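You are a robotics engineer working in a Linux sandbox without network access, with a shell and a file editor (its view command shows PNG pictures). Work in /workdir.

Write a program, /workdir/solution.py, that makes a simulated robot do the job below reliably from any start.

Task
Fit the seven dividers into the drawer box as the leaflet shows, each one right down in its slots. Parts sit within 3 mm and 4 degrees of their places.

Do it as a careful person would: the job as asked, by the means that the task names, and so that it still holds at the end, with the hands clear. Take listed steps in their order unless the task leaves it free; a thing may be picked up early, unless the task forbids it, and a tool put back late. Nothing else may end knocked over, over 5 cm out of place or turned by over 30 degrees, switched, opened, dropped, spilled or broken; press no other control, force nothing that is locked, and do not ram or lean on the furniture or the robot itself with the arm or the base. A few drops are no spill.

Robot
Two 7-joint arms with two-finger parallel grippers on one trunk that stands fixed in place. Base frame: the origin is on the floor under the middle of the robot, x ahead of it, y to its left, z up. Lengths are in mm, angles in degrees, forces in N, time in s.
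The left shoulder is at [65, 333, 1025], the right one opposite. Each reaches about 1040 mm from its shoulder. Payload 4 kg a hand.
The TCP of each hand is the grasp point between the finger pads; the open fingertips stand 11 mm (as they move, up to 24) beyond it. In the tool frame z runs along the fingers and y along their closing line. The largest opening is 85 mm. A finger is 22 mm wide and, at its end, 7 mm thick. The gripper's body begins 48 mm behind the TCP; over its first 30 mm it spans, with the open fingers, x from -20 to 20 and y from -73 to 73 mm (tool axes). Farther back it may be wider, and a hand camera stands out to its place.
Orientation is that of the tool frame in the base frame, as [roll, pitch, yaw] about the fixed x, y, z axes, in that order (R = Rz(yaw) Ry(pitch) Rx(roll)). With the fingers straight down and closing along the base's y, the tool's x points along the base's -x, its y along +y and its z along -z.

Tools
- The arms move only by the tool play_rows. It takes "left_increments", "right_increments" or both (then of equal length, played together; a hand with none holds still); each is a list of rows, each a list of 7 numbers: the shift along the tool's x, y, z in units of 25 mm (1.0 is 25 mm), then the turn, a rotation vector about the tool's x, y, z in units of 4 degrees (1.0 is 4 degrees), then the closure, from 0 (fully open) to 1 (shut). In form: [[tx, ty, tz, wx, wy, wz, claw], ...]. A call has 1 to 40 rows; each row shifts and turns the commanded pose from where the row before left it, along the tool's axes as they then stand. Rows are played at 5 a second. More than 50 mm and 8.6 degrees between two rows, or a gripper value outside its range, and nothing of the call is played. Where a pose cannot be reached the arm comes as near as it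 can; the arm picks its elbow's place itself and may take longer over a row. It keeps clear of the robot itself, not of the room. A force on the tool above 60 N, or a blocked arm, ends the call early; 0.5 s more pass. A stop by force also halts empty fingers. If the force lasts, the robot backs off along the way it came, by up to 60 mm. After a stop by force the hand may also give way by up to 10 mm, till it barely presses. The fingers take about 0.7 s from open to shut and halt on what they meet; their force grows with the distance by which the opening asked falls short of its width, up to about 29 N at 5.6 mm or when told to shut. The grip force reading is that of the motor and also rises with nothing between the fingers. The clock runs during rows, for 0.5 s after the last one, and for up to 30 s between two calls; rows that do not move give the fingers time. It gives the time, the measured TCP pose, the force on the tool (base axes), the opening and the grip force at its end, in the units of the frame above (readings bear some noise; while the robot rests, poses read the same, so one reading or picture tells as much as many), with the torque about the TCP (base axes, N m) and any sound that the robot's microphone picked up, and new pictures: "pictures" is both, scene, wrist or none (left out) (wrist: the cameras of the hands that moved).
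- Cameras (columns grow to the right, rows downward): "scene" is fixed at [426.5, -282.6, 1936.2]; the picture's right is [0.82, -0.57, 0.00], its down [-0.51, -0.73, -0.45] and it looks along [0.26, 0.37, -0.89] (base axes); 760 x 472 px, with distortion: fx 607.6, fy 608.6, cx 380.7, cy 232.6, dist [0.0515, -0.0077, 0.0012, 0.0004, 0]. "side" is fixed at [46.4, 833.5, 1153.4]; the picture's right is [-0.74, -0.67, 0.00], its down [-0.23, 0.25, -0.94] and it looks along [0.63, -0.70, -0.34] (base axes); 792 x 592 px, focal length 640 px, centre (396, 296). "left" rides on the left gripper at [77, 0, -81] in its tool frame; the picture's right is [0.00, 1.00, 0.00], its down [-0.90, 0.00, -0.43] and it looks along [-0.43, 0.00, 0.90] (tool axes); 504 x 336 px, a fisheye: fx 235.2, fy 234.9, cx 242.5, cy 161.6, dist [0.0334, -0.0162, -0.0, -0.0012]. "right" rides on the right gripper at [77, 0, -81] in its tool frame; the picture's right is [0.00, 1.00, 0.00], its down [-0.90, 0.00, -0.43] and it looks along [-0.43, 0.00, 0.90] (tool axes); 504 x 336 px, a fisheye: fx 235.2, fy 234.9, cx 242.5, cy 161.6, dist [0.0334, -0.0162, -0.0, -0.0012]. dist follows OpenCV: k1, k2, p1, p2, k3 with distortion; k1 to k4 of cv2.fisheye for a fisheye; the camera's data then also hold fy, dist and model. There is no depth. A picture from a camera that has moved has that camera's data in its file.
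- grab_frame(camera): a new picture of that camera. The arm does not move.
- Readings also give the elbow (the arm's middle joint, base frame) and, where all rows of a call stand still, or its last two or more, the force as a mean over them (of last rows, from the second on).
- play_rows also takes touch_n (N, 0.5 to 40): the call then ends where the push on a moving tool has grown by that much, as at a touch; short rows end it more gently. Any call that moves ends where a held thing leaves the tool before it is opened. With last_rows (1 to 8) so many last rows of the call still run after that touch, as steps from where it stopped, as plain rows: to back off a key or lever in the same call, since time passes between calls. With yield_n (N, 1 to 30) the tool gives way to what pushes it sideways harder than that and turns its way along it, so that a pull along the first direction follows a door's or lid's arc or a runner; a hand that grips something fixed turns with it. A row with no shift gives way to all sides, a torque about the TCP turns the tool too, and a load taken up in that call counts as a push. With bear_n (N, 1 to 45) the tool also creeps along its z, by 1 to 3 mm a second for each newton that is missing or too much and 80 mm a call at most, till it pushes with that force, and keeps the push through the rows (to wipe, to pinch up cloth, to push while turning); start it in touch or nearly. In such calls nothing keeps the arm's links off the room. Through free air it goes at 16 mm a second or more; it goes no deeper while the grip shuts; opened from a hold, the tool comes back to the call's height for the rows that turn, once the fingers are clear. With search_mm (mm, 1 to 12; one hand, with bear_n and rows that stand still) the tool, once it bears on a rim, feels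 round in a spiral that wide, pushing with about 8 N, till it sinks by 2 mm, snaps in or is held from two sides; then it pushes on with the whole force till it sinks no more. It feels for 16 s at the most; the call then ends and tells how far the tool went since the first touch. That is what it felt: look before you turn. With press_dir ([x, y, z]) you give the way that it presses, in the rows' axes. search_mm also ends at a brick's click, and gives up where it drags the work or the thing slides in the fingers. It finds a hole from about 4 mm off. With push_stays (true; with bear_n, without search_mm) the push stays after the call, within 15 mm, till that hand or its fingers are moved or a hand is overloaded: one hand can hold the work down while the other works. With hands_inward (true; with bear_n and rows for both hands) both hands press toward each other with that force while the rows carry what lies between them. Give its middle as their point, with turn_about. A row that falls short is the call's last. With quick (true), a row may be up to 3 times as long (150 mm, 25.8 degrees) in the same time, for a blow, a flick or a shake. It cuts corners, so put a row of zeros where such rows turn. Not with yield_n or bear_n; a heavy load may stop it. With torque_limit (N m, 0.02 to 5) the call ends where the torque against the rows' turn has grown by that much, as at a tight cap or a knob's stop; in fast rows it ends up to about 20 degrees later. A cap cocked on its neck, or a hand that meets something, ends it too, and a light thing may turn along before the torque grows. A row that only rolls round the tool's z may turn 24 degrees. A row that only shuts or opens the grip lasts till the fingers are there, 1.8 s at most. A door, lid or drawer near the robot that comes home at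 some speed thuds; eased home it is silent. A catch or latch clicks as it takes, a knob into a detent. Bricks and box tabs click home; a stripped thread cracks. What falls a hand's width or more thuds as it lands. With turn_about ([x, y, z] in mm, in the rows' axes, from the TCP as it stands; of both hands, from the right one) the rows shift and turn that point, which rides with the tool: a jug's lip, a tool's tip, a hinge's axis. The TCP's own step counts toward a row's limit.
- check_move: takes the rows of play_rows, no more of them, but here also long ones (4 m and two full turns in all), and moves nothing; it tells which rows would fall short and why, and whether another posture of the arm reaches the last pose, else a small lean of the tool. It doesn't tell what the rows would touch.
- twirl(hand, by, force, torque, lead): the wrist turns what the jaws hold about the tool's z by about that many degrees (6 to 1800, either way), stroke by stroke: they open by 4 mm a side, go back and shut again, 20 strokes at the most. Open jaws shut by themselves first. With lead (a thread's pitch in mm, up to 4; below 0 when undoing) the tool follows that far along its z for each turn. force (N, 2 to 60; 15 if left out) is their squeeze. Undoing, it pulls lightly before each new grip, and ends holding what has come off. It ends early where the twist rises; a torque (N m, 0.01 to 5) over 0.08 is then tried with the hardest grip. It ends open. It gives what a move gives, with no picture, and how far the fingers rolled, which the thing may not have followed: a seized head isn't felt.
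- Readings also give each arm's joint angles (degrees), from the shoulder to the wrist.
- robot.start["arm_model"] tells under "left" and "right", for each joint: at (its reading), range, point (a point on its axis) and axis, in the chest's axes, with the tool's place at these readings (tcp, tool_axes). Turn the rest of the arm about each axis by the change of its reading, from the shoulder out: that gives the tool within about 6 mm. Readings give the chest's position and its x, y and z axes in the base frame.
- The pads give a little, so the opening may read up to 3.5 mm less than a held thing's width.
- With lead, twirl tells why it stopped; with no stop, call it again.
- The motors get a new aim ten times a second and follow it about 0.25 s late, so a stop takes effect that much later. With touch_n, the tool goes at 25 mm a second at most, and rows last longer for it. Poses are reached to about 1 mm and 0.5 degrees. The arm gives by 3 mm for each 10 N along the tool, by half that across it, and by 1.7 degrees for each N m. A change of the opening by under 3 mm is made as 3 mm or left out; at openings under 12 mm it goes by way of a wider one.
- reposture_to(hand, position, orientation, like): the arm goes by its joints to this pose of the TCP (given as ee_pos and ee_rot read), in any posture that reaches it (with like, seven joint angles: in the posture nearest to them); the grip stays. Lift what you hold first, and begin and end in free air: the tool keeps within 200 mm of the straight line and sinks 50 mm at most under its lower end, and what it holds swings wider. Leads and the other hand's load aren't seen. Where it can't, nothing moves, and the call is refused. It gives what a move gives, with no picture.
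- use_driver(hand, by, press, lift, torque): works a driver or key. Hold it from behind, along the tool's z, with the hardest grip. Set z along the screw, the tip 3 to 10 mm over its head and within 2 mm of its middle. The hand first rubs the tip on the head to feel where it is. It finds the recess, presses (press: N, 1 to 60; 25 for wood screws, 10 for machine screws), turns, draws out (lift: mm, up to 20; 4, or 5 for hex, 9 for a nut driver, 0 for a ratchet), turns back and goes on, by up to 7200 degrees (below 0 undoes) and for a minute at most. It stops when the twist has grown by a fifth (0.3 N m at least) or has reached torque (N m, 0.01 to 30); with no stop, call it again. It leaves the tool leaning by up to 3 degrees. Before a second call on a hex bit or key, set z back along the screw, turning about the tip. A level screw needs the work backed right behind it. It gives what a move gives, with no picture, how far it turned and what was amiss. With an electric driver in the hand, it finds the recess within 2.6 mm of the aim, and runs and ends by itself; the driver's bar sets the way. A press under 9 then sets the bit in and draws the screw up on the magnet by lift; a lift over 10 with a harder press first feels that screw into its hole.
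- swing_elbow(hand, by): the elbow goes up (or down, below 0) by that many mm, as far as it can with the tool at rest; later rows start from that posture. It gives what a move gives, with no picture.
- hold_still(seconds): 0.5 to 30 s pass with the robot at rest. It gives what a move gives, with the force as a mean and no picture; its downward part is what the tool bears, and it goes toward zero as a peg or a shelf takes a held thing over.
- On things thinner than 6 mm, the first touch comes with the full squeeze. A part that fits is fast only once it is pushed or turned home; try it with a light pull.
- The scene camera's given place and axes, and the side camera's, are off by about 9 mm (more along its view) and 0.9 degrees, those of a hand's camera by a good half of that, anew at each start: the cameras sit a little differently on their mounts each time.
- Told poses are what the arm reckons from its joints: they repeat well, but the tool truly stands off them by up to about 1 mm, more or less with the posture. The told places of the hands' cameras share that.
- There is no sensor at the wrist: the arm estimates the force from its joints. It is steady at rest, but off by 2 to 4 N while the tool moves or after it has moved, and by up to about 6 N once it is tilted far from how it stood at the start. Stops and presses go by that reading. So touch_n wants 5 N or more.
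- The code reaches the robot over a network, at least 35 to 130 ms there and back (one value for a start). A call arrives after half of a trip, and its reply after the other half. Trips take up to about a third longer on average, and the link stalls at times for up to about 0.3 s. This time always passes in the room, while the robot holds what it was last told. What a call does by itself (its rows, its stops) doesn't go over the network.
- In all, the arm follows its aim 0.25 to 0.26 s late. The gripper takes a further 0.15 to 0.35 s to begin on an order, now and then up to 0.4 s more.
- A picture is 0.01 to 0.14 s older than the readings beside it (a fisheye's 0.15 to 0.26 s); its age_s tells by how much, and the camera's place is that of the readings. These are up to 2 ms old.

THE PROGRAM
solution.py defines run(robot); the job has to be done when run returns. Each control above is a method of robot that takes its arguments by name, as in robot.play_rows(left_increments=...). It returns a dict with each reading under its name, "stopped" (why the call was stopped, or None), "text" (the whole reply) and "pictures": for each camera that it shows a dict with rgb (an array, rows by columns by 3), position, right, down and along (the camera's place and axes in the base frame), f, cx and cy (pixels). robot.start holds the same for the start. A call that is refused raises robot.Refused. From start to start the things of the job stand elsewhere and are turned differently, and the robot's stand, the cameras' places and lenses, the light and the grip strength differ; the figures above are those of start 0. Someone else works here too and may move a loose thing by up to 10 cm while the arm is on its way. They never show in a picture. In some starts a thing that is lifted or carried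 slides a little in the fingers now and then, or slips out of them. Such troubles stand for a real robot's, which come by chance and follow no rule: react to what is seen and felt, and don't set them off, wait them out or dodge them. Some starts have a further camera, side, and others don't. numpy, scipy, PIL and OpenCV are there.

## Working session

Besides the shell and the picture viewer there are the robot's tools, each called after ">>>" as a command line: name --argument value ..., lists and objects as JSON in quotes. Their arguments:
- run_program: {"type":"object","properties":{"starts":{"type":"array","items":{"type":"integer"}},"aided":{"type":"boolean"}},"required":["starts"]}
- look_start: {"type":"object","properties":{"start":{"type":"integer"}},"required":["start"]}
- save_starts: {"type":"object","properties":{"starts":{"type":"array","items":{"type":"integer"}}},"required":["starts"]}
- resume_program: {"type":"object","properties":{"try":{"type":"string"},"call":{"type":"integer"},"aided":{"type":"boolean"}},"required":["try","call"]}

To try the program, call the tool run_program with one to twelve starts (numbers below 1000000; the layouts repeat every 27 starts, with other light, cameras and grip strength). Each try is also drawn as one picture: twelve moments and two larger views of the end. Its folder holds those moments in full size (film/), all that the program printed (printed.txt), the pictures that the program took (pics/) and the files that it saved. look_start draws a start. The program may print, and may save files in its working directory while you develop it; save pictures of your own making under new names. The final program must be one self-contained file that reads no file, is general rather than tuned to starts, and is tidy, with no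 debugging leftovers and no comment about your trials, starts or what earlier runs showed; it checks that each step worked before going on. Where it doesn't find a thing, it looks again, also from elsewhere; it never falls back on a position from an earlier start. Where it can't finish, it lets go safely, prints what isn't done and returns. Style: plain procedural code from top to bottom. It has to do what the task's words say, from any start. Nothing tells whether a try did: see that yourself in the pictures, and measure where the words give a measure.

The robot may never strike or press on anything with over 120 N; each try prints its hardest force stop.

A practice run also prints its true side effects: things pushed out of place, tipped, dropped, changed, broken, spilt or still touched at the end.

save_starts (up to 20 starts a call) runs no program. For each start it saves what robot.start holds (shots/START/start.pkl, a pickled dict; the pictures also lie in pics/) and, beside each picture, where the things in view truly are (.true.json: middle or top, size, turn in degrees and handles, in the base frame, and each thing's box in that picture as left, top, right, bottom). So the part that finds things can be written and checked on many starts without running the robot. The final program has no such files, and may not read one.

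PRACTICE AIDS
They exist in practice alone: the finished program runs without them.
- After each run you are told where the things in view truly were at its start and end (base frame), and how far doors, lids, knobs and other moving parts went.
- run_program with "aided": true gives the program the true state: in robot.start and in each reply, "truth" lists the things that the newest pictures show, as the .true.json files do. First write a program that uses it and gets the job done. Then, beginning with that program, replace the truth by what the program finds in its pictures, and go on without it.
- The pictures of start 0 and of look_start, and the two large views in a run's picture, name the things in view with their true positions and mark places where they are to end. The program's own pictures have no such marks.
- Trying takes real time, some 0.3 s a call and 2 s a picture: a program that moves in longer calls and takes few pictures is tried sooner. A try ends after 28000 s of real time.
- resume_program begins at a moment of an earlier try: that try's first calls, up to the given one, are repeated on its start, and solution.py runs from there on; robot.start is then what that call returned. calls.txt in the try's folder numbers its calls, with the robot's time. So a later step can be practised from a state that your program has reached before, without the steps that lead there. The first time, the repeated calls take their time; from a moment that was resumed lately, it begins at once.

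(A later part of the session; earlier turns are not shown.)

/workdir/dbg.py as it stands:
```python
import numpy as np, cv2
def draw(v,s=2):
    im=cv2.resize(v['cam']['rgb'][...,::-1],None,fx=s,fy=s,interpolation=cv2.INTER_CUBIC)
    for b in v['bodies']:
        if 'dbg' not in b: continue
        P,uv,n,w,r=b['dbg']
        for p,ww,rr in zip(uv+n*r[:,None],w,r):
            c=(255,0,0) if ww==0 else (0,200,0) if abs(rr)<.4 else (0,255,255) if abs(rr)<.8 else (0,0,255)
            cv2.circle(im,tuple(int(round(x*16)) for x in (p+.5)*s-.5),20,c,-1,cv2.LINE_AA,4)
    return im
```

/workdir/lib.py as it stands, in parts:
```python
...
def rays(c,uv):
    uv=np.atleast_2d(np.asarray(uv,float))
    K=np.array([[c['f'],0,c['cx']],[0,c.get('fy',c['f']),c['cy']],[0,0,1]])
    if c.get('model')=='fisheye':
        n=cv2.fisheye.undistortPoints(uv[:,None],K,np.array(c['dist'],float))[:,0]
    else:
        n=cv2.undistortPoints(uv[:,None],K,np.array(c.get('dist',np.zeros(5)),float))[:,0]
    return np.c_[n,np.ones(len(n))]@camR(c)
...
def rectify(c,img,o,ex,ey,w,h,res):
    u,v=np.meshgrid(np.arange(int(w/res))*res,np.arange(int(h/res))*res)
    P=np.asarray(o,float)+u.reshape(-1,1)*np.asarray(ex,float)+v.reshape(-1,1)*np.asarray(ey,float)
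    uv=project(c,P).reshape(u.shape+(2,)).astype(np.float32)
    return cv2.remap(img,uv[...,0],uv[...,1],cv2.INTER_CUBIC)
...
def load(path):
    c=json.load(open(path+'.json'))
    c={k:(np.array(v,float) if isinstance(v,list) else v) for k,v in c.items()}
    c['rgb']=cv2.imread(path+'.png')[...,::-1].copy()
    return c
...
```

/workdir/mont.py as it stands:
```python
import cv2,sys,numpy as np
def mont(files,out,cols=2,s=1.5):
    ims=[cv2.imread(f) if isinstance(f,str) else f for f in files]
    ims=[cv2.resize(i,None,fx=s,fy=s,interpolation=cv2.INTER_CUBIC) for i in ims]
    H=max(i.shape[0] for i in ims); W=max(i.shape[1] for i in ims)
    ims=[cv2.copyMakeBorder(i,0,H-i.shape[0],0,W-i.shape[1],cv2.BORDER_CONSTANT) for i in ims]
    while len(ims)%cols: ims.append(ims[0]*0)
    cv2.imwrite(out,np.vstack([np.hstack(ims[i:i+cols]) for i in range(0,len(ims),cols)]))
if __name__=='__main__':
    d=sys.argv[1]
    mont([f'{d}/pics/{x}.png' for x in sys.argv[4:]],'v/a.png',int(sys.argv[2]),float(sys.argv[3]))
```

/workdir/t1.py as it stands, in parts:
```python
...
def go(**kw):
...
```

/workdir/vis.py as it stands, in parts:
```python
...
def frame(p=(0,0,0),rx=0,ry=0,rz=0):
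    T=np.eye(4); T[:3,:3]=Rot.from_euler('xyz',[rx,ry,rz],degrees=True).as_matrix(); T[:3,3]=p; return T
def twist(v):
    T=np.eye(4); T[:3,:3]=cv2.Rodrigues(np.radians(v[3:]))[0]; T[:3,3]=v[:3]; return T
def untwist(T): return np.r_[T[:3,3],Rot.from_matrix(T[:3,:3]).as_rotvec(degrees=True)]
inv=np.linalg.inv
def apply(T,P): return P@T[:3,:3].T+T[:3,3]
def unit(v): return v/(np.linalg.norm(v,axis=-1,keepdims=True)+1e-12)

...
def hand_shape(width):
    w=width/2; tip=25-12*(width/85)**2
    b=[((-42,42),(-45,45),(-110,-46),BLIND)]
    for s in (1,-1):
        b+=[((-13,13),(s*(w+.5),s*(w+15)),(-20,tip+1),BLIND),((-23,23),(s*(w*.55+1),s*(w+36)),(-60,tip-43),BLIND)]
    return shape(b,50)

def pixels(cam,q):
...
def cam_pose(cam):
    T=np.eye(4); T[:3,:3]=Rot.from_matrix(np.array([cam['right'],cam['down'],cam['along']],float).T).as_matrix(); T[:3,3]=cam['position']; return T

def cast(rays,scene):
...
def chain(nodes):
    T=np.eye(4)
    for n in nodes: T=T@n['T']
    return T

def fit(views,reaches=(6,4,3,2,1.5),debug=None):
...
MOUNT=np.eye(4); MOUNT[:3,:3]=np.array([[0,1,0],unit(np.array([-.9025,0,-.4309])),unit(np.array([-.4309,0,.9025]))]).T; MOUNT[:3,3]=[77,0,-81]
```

View /workdir/v/a.png

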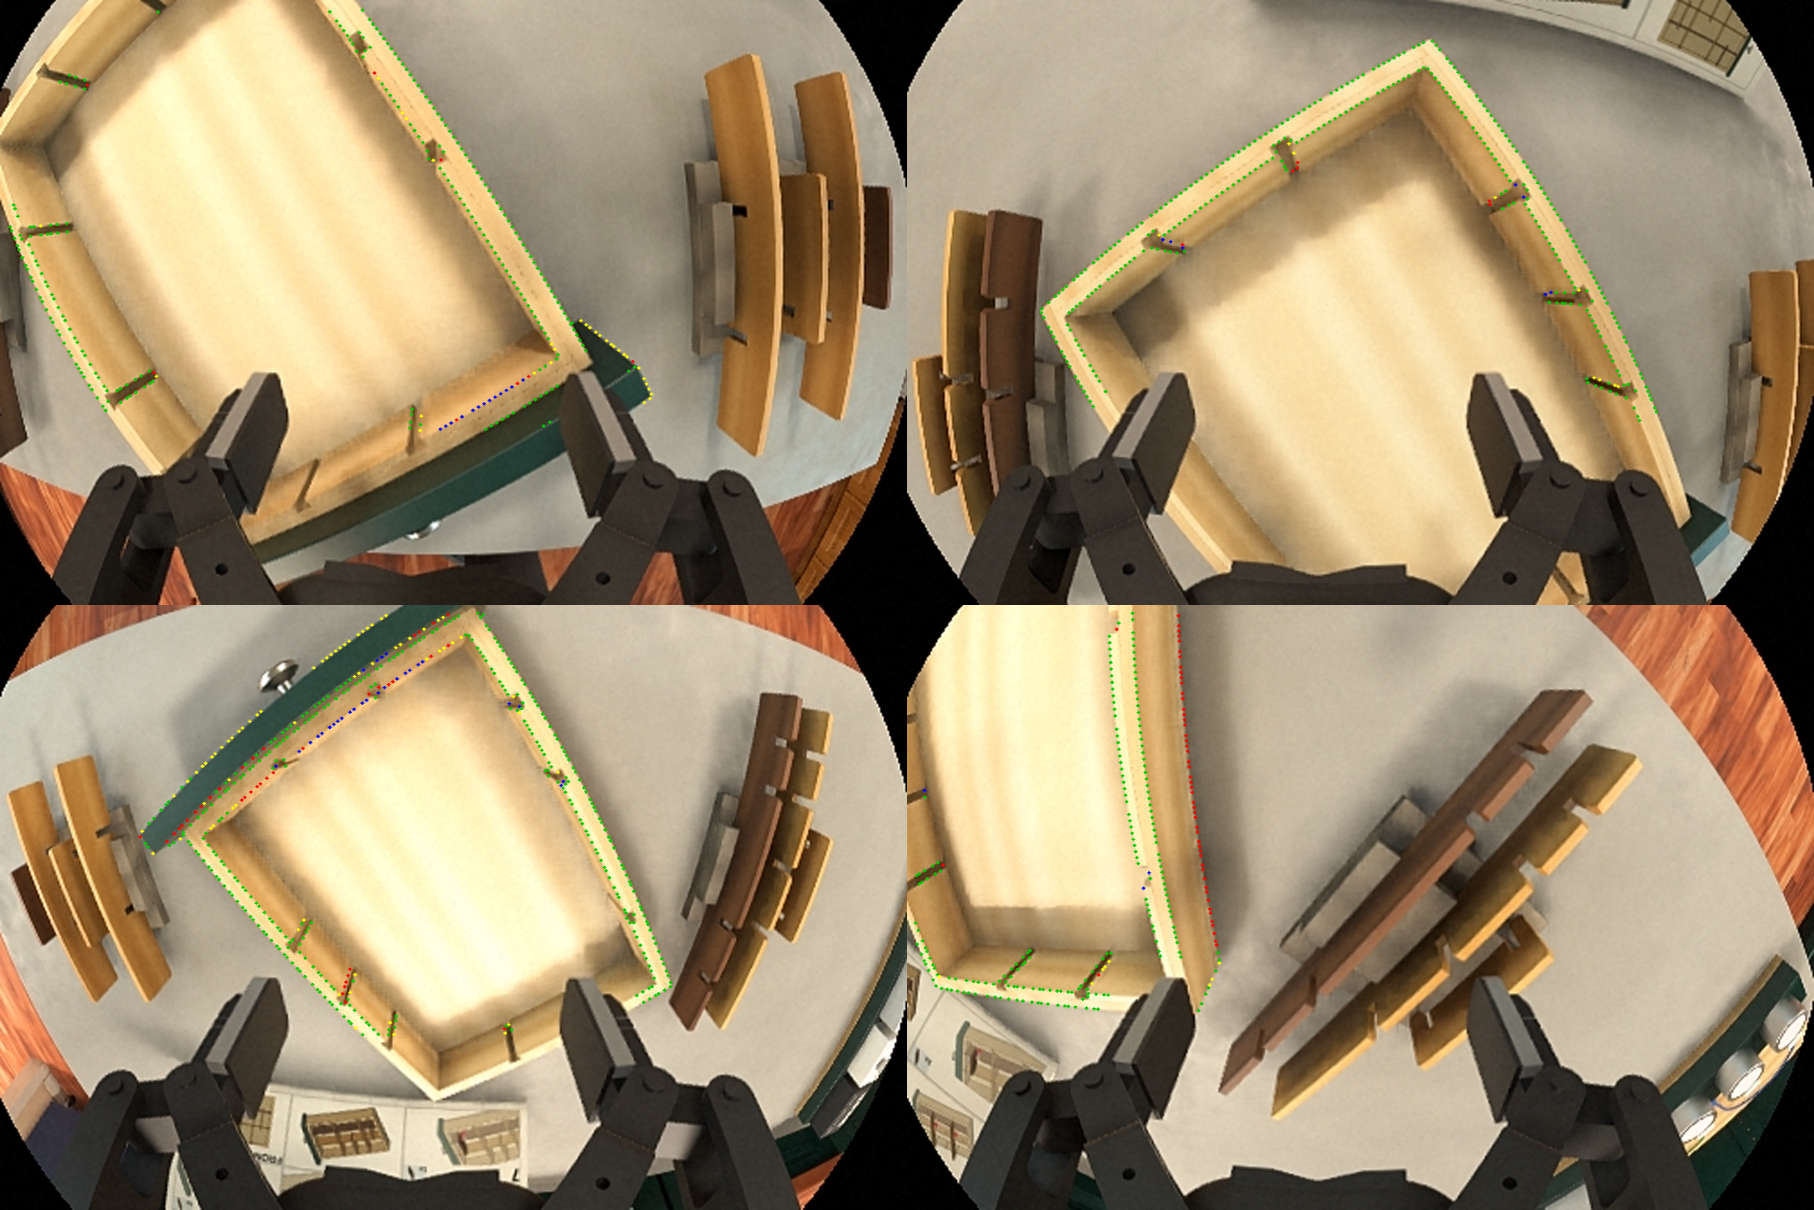

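```bash
cd /workdir; cat > t2.py <<'E'
from t1 import *
views=go()
P=np.concatenate([v['bodies'][0]['dbg'][0] for v in views]); 
# residual as offset along each body axis, grouped by edge
import collections
acc=collections.defaultdict(list)
for v in views:
    b=v['bodies'][0]; P,uv,n,w,r=b['dbg']; T=inv(chain(v['chain']))@chain(b['chain'])
    u0=pixels(v['cam'],apply(T,P))
    J=np.stack([np.sum(n*(pixels(v['cam'],apply(T,P+.1*e))-u0),1)/.1 for e in np.eye(3)],1)
    for p,j,ww,rr in zip(P,J,w,r):
        if ww>.3:
            a=np.argmin(abs(j)); key=tuple('*' if i==a else round(float(p[i]),1) for i in range(3)); acc[key].append(np.r_[j,rr])
for k,a in sorted(acc.items(),key=lambda x:str(x[0])):
    a=np.array(a)
    if len(a)>12:
        d=np.linalg.solve(a[:,:3].T@a[:,:3]+2*np.eye(3),-a[:,:3].T@a[:,3]); print(k,len(a),d,'px',np.median(a[:,3]).round(2))
def mask(c,width):
    from lib import rays
    c=dict(c,right=[1,0,0],down=[0,1,0],along=[0,0,1])
    u,v=np.meshgrid(np.arange(504),np.arange(336)); r=unit(rays(c,np.c_[u.ravel(),v.ravel()]))
    d,_=cast(r,[(hand_shape(width),inv(views[0]['chain'][1]['T']))]); m=np.isfinite(d).reshape(336,504)
    im=c['rgb'][...,::-1].copy(); cs,_=cv2.findContours(m.astype(np.uint8),cv2.RETR_LIST,cv2.CHAIN_APPROX_NONE); cv2.drawContours(im,cs,-1,(0,0,255),1); return im[130:]
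mont([mask(load('runs/004_start0/pics/%s_left'%f),w) for f,w in (('017',85),('037',30.4),('042',5.9),('115',5.9))],'v/a.png',2,1.6)
E
python3 t2.py
```

```text
{} t 4.1 box [-0.05  0.63  0.07  0.02  0.12  0.37] mount [ 5.4  -1.4  -5.6   0.23 -0.16  0.21] med 0.101 3616 [0.9  0.95 0.93 0.95 0.86 0.96 0.7  0.86 0.92 0.79]
('*', -110.0, 56.0) 424 [ 0.   -0.    0.03] px -0.02
('*', -115.0, 56.0) 32 [-0.    0.01 -0.03] px 0.02
('*', -122.0, 0.0) 52 [ 0.   -1.03 -0.39] px -1.13
('*', -122.0, 56.0) 469 [-0.    0.    0.07] px -0.02
('*', 110.0, 56.0) 362 [ 0.    0.1  -0.05] px 0.05
('*', 115.0, 56.0) 25 [ 0.   -0.02  0.06] px 0.05
('*', 122.0, 56.0) 412 [-0.   -0.01  0.08] px 0.04
('*', 135.0, 80.0) 22 [-0.   -0.39 -0.26] px -0.47
(-11.5, 110.0, '*') 31 [-0.2  -0.32 -0.  ] px 0.07
(-150.0, '*', 56.0) 146 [-0.13 -0.   -0.26] px -0.03
(-150.0, -41.5, '*') 26 [ 0.1  -0.31  0.  ] px 0.18
(-150.0, -48.5, '*') 29 [0.25 0.25 0.  ] px -0.13
(-150.0, 26.5, '*') 17 [ 0.04  0.1  -0.  ] px -0.09
(-150.0, 33.5, '*') 18 [-0.04 -0.51 -0.  ] px 0.28
(-162.0, '*', 56.0) 161 [0.05 0.   0.01] px -0.04
(-18.5, 110.0, '*') 29 [0.22 0.05 0.  ] px -0.23
(-71.5, -110.0, '*') 19 [-0.07  0.05  0.  ] px -0.09
(-71.5, 110.0, '*') 20 [-0.16 -0.59 -0.  ] px 0.24
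(-78.5, -110.0, '*') 29 [ 0.16 -0.26 -0.  ] px 0.27
(-78.5, 110.0, '*') 21 [ 0.29  0.2  -0.  ] px -0.34
(150.0, '*', 56.0) 101 [-0.36 -0.   -0.25] px 0.29
(150.0, 26.5, '*') 22 [-0.36  0.17 -0.  ] px 0.2
(150.0, 33.5, '*') 24 [ 0.02 -0.19 -0.  ] px -0.11
(162.0, '*', 56.0) 233 [-0.07 -0.    0.32] px -0.08
(162.0, '*', 80.0) 277 [ 0.18  0.   -0.18] px -0.06
(162.0, 135.0, '*') 44 [ 0.41 -0.48 -0.  ] px -0.61
(180.0, '*', 0.0) 21 [-0.23  0.    0.01] px 0.25
(180.0, '*', 80.0) 166 [-0.5  -0.   -0.18] px 0.49
(41.5, -110.0, '*') 22 [ 0.12 -0.13 -0.  ] px 0.11
(41.5, 110.0, '*') 38 [ 0.19 -0.18  0.  ] px -0.13
(48.5, -110.0, '*') 28 [-0.29 -0.12  0.  ] px -0.27
(48.5, 110.0, '*') 37 [-0.07  0.06  0.  ] px 0.09
```

View /workdir/v/a.png

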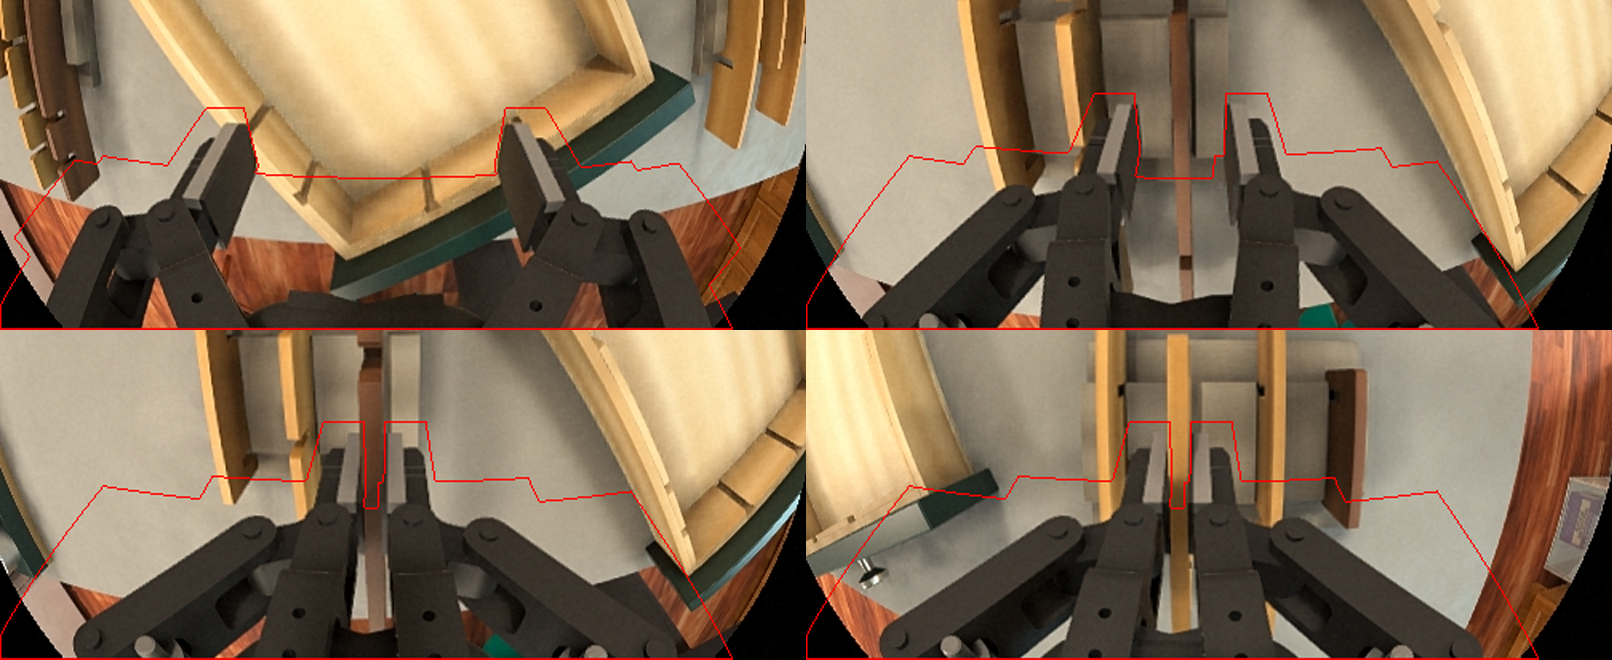

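```bash
cd /workdir
python3 -c "
from lib import *
from mont import mont
import pickle,glob
out=[]
for i in range(27):
    for f in glob.glob(f'shots/{i}/pics/*.true.json'):
        t=[t for t in json.load(open(f))['things'] if 'leaflet' in t['name']]
        if t: print(i,t[0]['centre'],t[0]['size'],t[0]['yaw']); break
    c=load(f'shots/{i}/pics/000_scene')
    im=rectify(c,c['rgb'][...,::-1],[1150,750,720],[0,-1,0],[-1,0,0],1050,750,3.3)
    for x in (500,600,900,1000): cv2.line(im,(0,int((1150-x)/3.3)),(400,int((1150-x)/3.3)),(255,0,0),1)
    cv2.putText(im,str(i),(3,15),0,.6,(0,0,255),2)
    out.append(im)
mont(out,'v/a.png',6,1)
"
```

```text
(no output)
```

View /workdir/v/a.png

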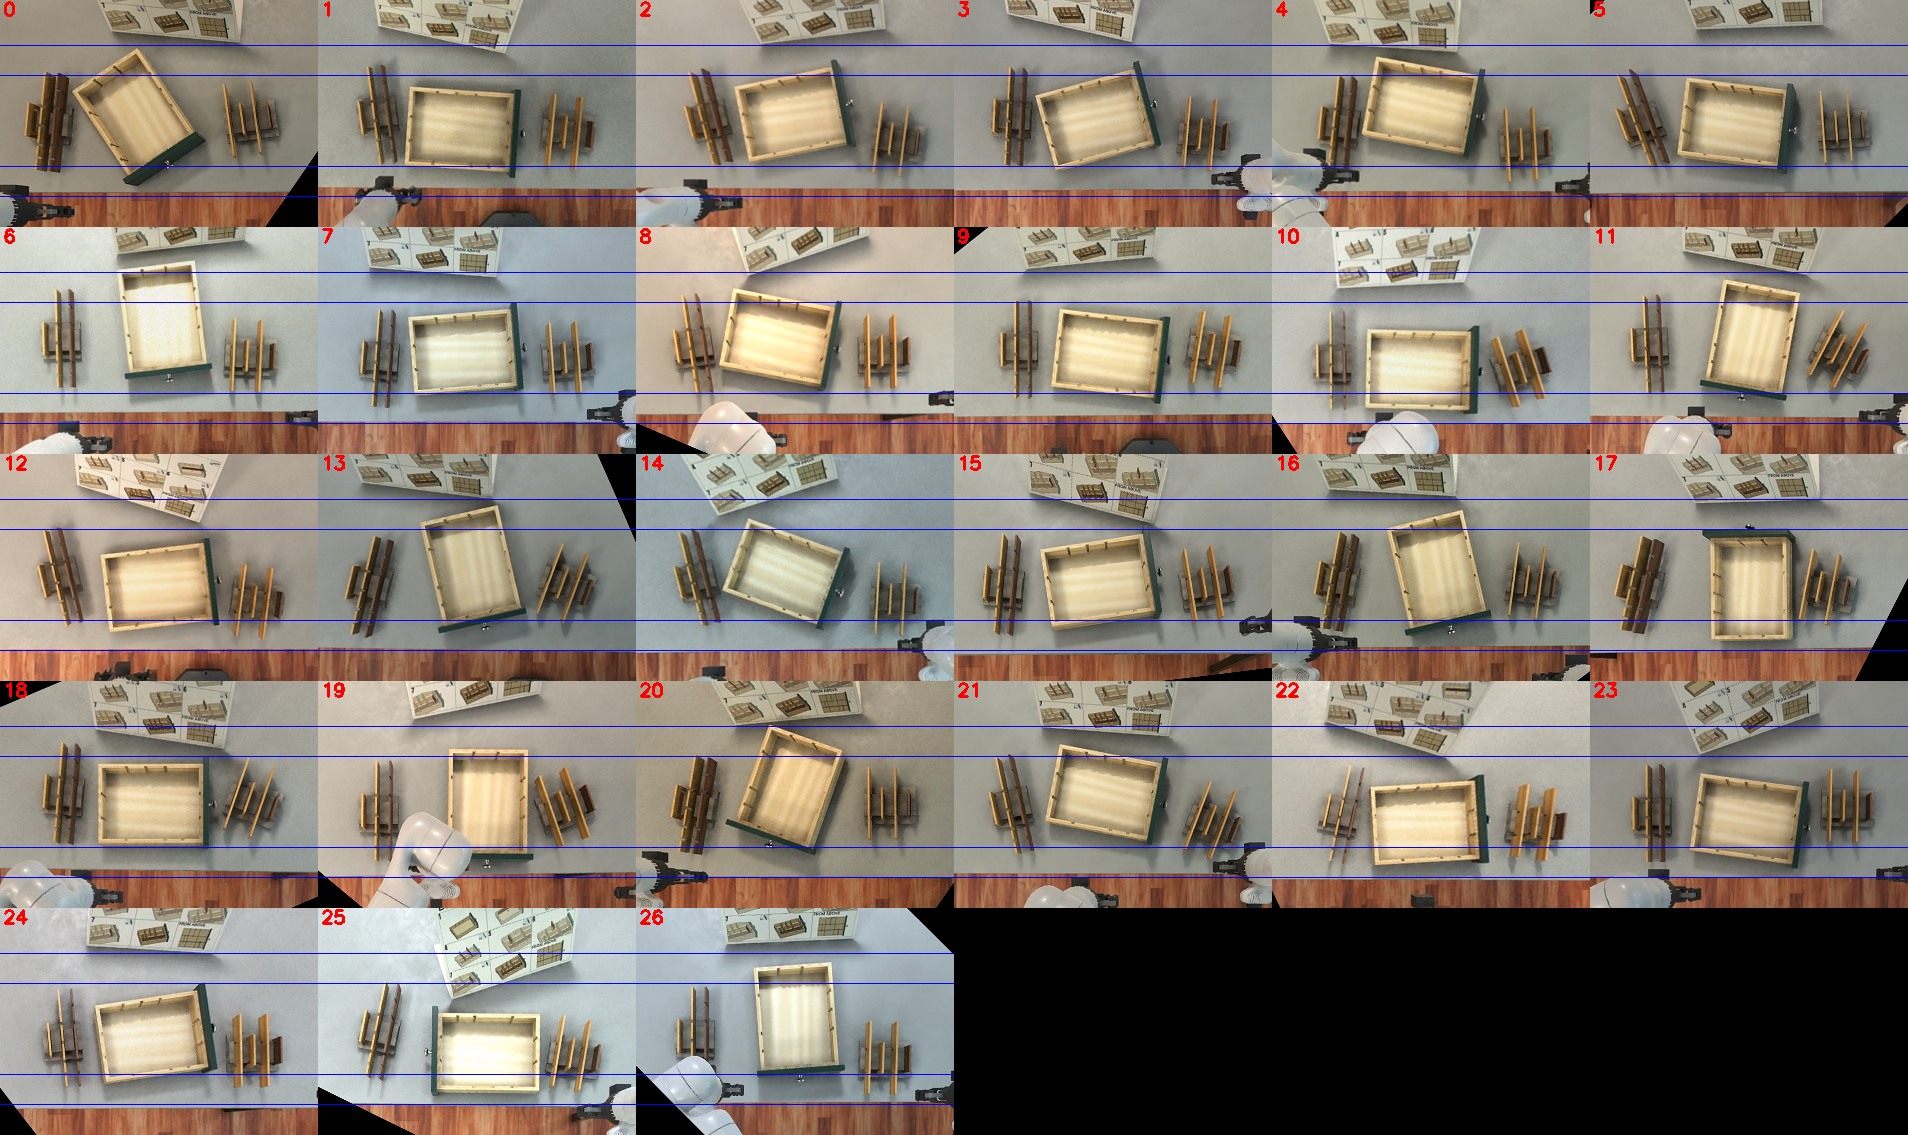

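```bash
cd /workdir
python3 -c "
from vis import *
import pickle
np.set_printoptions(precision=4,suppress=True,linewidth=200)
a=[];q=[]
for i in range(27):
    s=pickle.load(open(f'shots/{i}/start.pkl','rb'))
    for h in ('left','right'):
        a.append(untwist(inv(frame(s[h+'_ee_pos'],*s[h+'_ee_rot'])@MOUNT)@cam_pose(s['pictures'][h])))
    q.append(s['left_joint angles']+s['right_joint angles']+s['left_ee_rot']+s['right_ee_rot'])
    if i<4: print(s['pictures']['left']['f'],s['pictures']['left']['cx'],s['pictures']['left']['cy'],s['pictures']['left']['dist'])
print(np.mean(a,0),np.std(a,0)); print(MOUNT@twist(np.mean(a,0))); print(np.min(q,0).round(),np.max(q,0).round(),sep='\n')
"
cat > mot.py <<'E'
WRIST=309.5
DOWN=frame(rx=180)
S={}
def read(reply):
    S['reply']=reply; return reply
def tool_pose(hand='left'):
    return frame(S['reply'][hand+'_ee_pos'],*S['reply'][hand+'_ee_rot'])
def hand_pose(p,yaw,tilt):
    return frame(p,rz=yaw)@frame(ry=-tilt)@DOWN
def attitude(T,hand):
    a=Rot.from_matrix((T@inv(DOWN))[:3,:3]).as_euler('ZXY',degrees=True)
    mid=20 if hand=='left' else -20
    a[0]=(a[0]-mid+180)%360-180+mid
    return a
def way(A,B,hand,step=35):
    a,b=attitude(A,hand),attitude(B,hand)
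    wa,wb=(T[:3,3]-WRIST*T[:3,2] for T in (A,B))
    n=int(1.5*max(np.linalg.norm(B[:3,3]-A[:3,3])/step,np.linalg.norm(wb-wa)/step,np.linalg.norm(b-a)/6))+1
    out=[]
    for s in np.arange(1,n+1)/n:
        s=s*s*(3-2*s); T=np.eye(4)
        T[:3,:3]=Rot.from_euler('ZXY',a+s*(b-a),degrees=True).as_matrix()@DOWN[:3,:3]
        T[:3,3]=wa+s*(wb-wa)+WRIST*T[:3,2]; T[2,3]=A[2,3]+s*(B[2,3]-A[2,3])
        out.append(T)
    return out
def play(robot,poses,hand='left',picture=False,rest=2,**options):
    rows=[]; T=S['aim'][hand]
    for P in list(poses)+[poses[-1] if len(poses) else T]*rest:
        v=untwist(inv(T)@P); T=P
        rows.append([*(v[:3]/25).tolist(),*(v[3:]/4).tolist(),S['closure'][hand]])
    for i in range(0,len(rows),40):
        shot={'pictures':'wrist'} if picture and i+40>=len(rows) else {}
        reply=read(robot.play_rows(**{hand+'_increments':rows[i:i+40]},**shot,**options))
        if reply['stopped']: break
    lag=untwist(inv(T)@tool_pose(hand))
    lost=reply['stopped'] or np.linalg.norm(lag[:3])>5 or np.linalg.norm(lag[3:])>2
    S['aim'][hand]=T@twist(lag*(1 if lost else .25))
    return not lost
def move(robot,T,hand='left',step=35,**options):
    return play(robot,way(S['aim'][hand],T,hand,step),hand,**options)
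def begin(robot):
    read(robot.start)
    S['aim']={h:tool_pose(h) for h in ('left','right')}
    S['closure']={'left':0.0,'right':0.0}
E
cat vis.py mot.py > solution.py; cat >> solution.py <<'E'
def run(robot):
    begin(robot)
    move(robot,hand_pose((400,-500,1050),-180,0),'right')
    T={t['name']:np.array(t['centre']) for t in robot.start['truth']}
    b=T['drawer box']; b=np.array([min(b[0],730),b[1],0])
    def go(p,yaw,tilt):
        ok=move(robot,hand_pose(p,yaw,tilt),picture=True)
        print(int(ok),np.round(S['reply']['left_joint angles']).astype(int),end='; ')
    go((560,230,1000),90,20)
    go((660,230,1000),0,35)
    go(b+(-60,30,900),90,20)
    go(b+(-30,0,880),0,5)
    go(b+(-60,-30,900),-90,20)
    go(b+(40,0,900),0,40)
    go(T['light long divider']+(-20,-20,160),10,30)
    go(T['light short divider']+(-30,0,160),-20,38)
E
```

```text
235.2 242.5 161.6 [ 0.0334 -0.0162 -0.     -0.0012]
235.2 242.5 161.6 [ 0.0334 -0.0162 -0.     -0.0012]
235.2 242.5 161.6 [ 0.0334 -0.0162 -0.     -0.0012]
235.2 242.5 161.6 [ 0.0334 -0.0162 -0.     -0.0012]
[ 0.0143  0.1959 -0.1313  0.0208  0.0113  0.0022] [0.3001 0.3462 0.3778 0.0637 0.0571 0.0566]
[[  0.0001  -0.9026  -0.4305  76.8798]
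 [  1.      -0.       0.0002   0.0143]
 [ -0.0002  -0.4305   0.9026 -81.2029]
 [  0.       0.       0.       1.    ]]
[ -62.  -40.  -75.   75.  -38.   71. -167.  -16.   20.  -41.   68.  -17.   73. -139. -180.   -0. -180. -180.    0. -180.]
[130.  42.  87.  98.  41.  97. 152.  26.  37.  43.  85.  22.  88. 144. 180.   0. 180. 180.   0. 180.]
```

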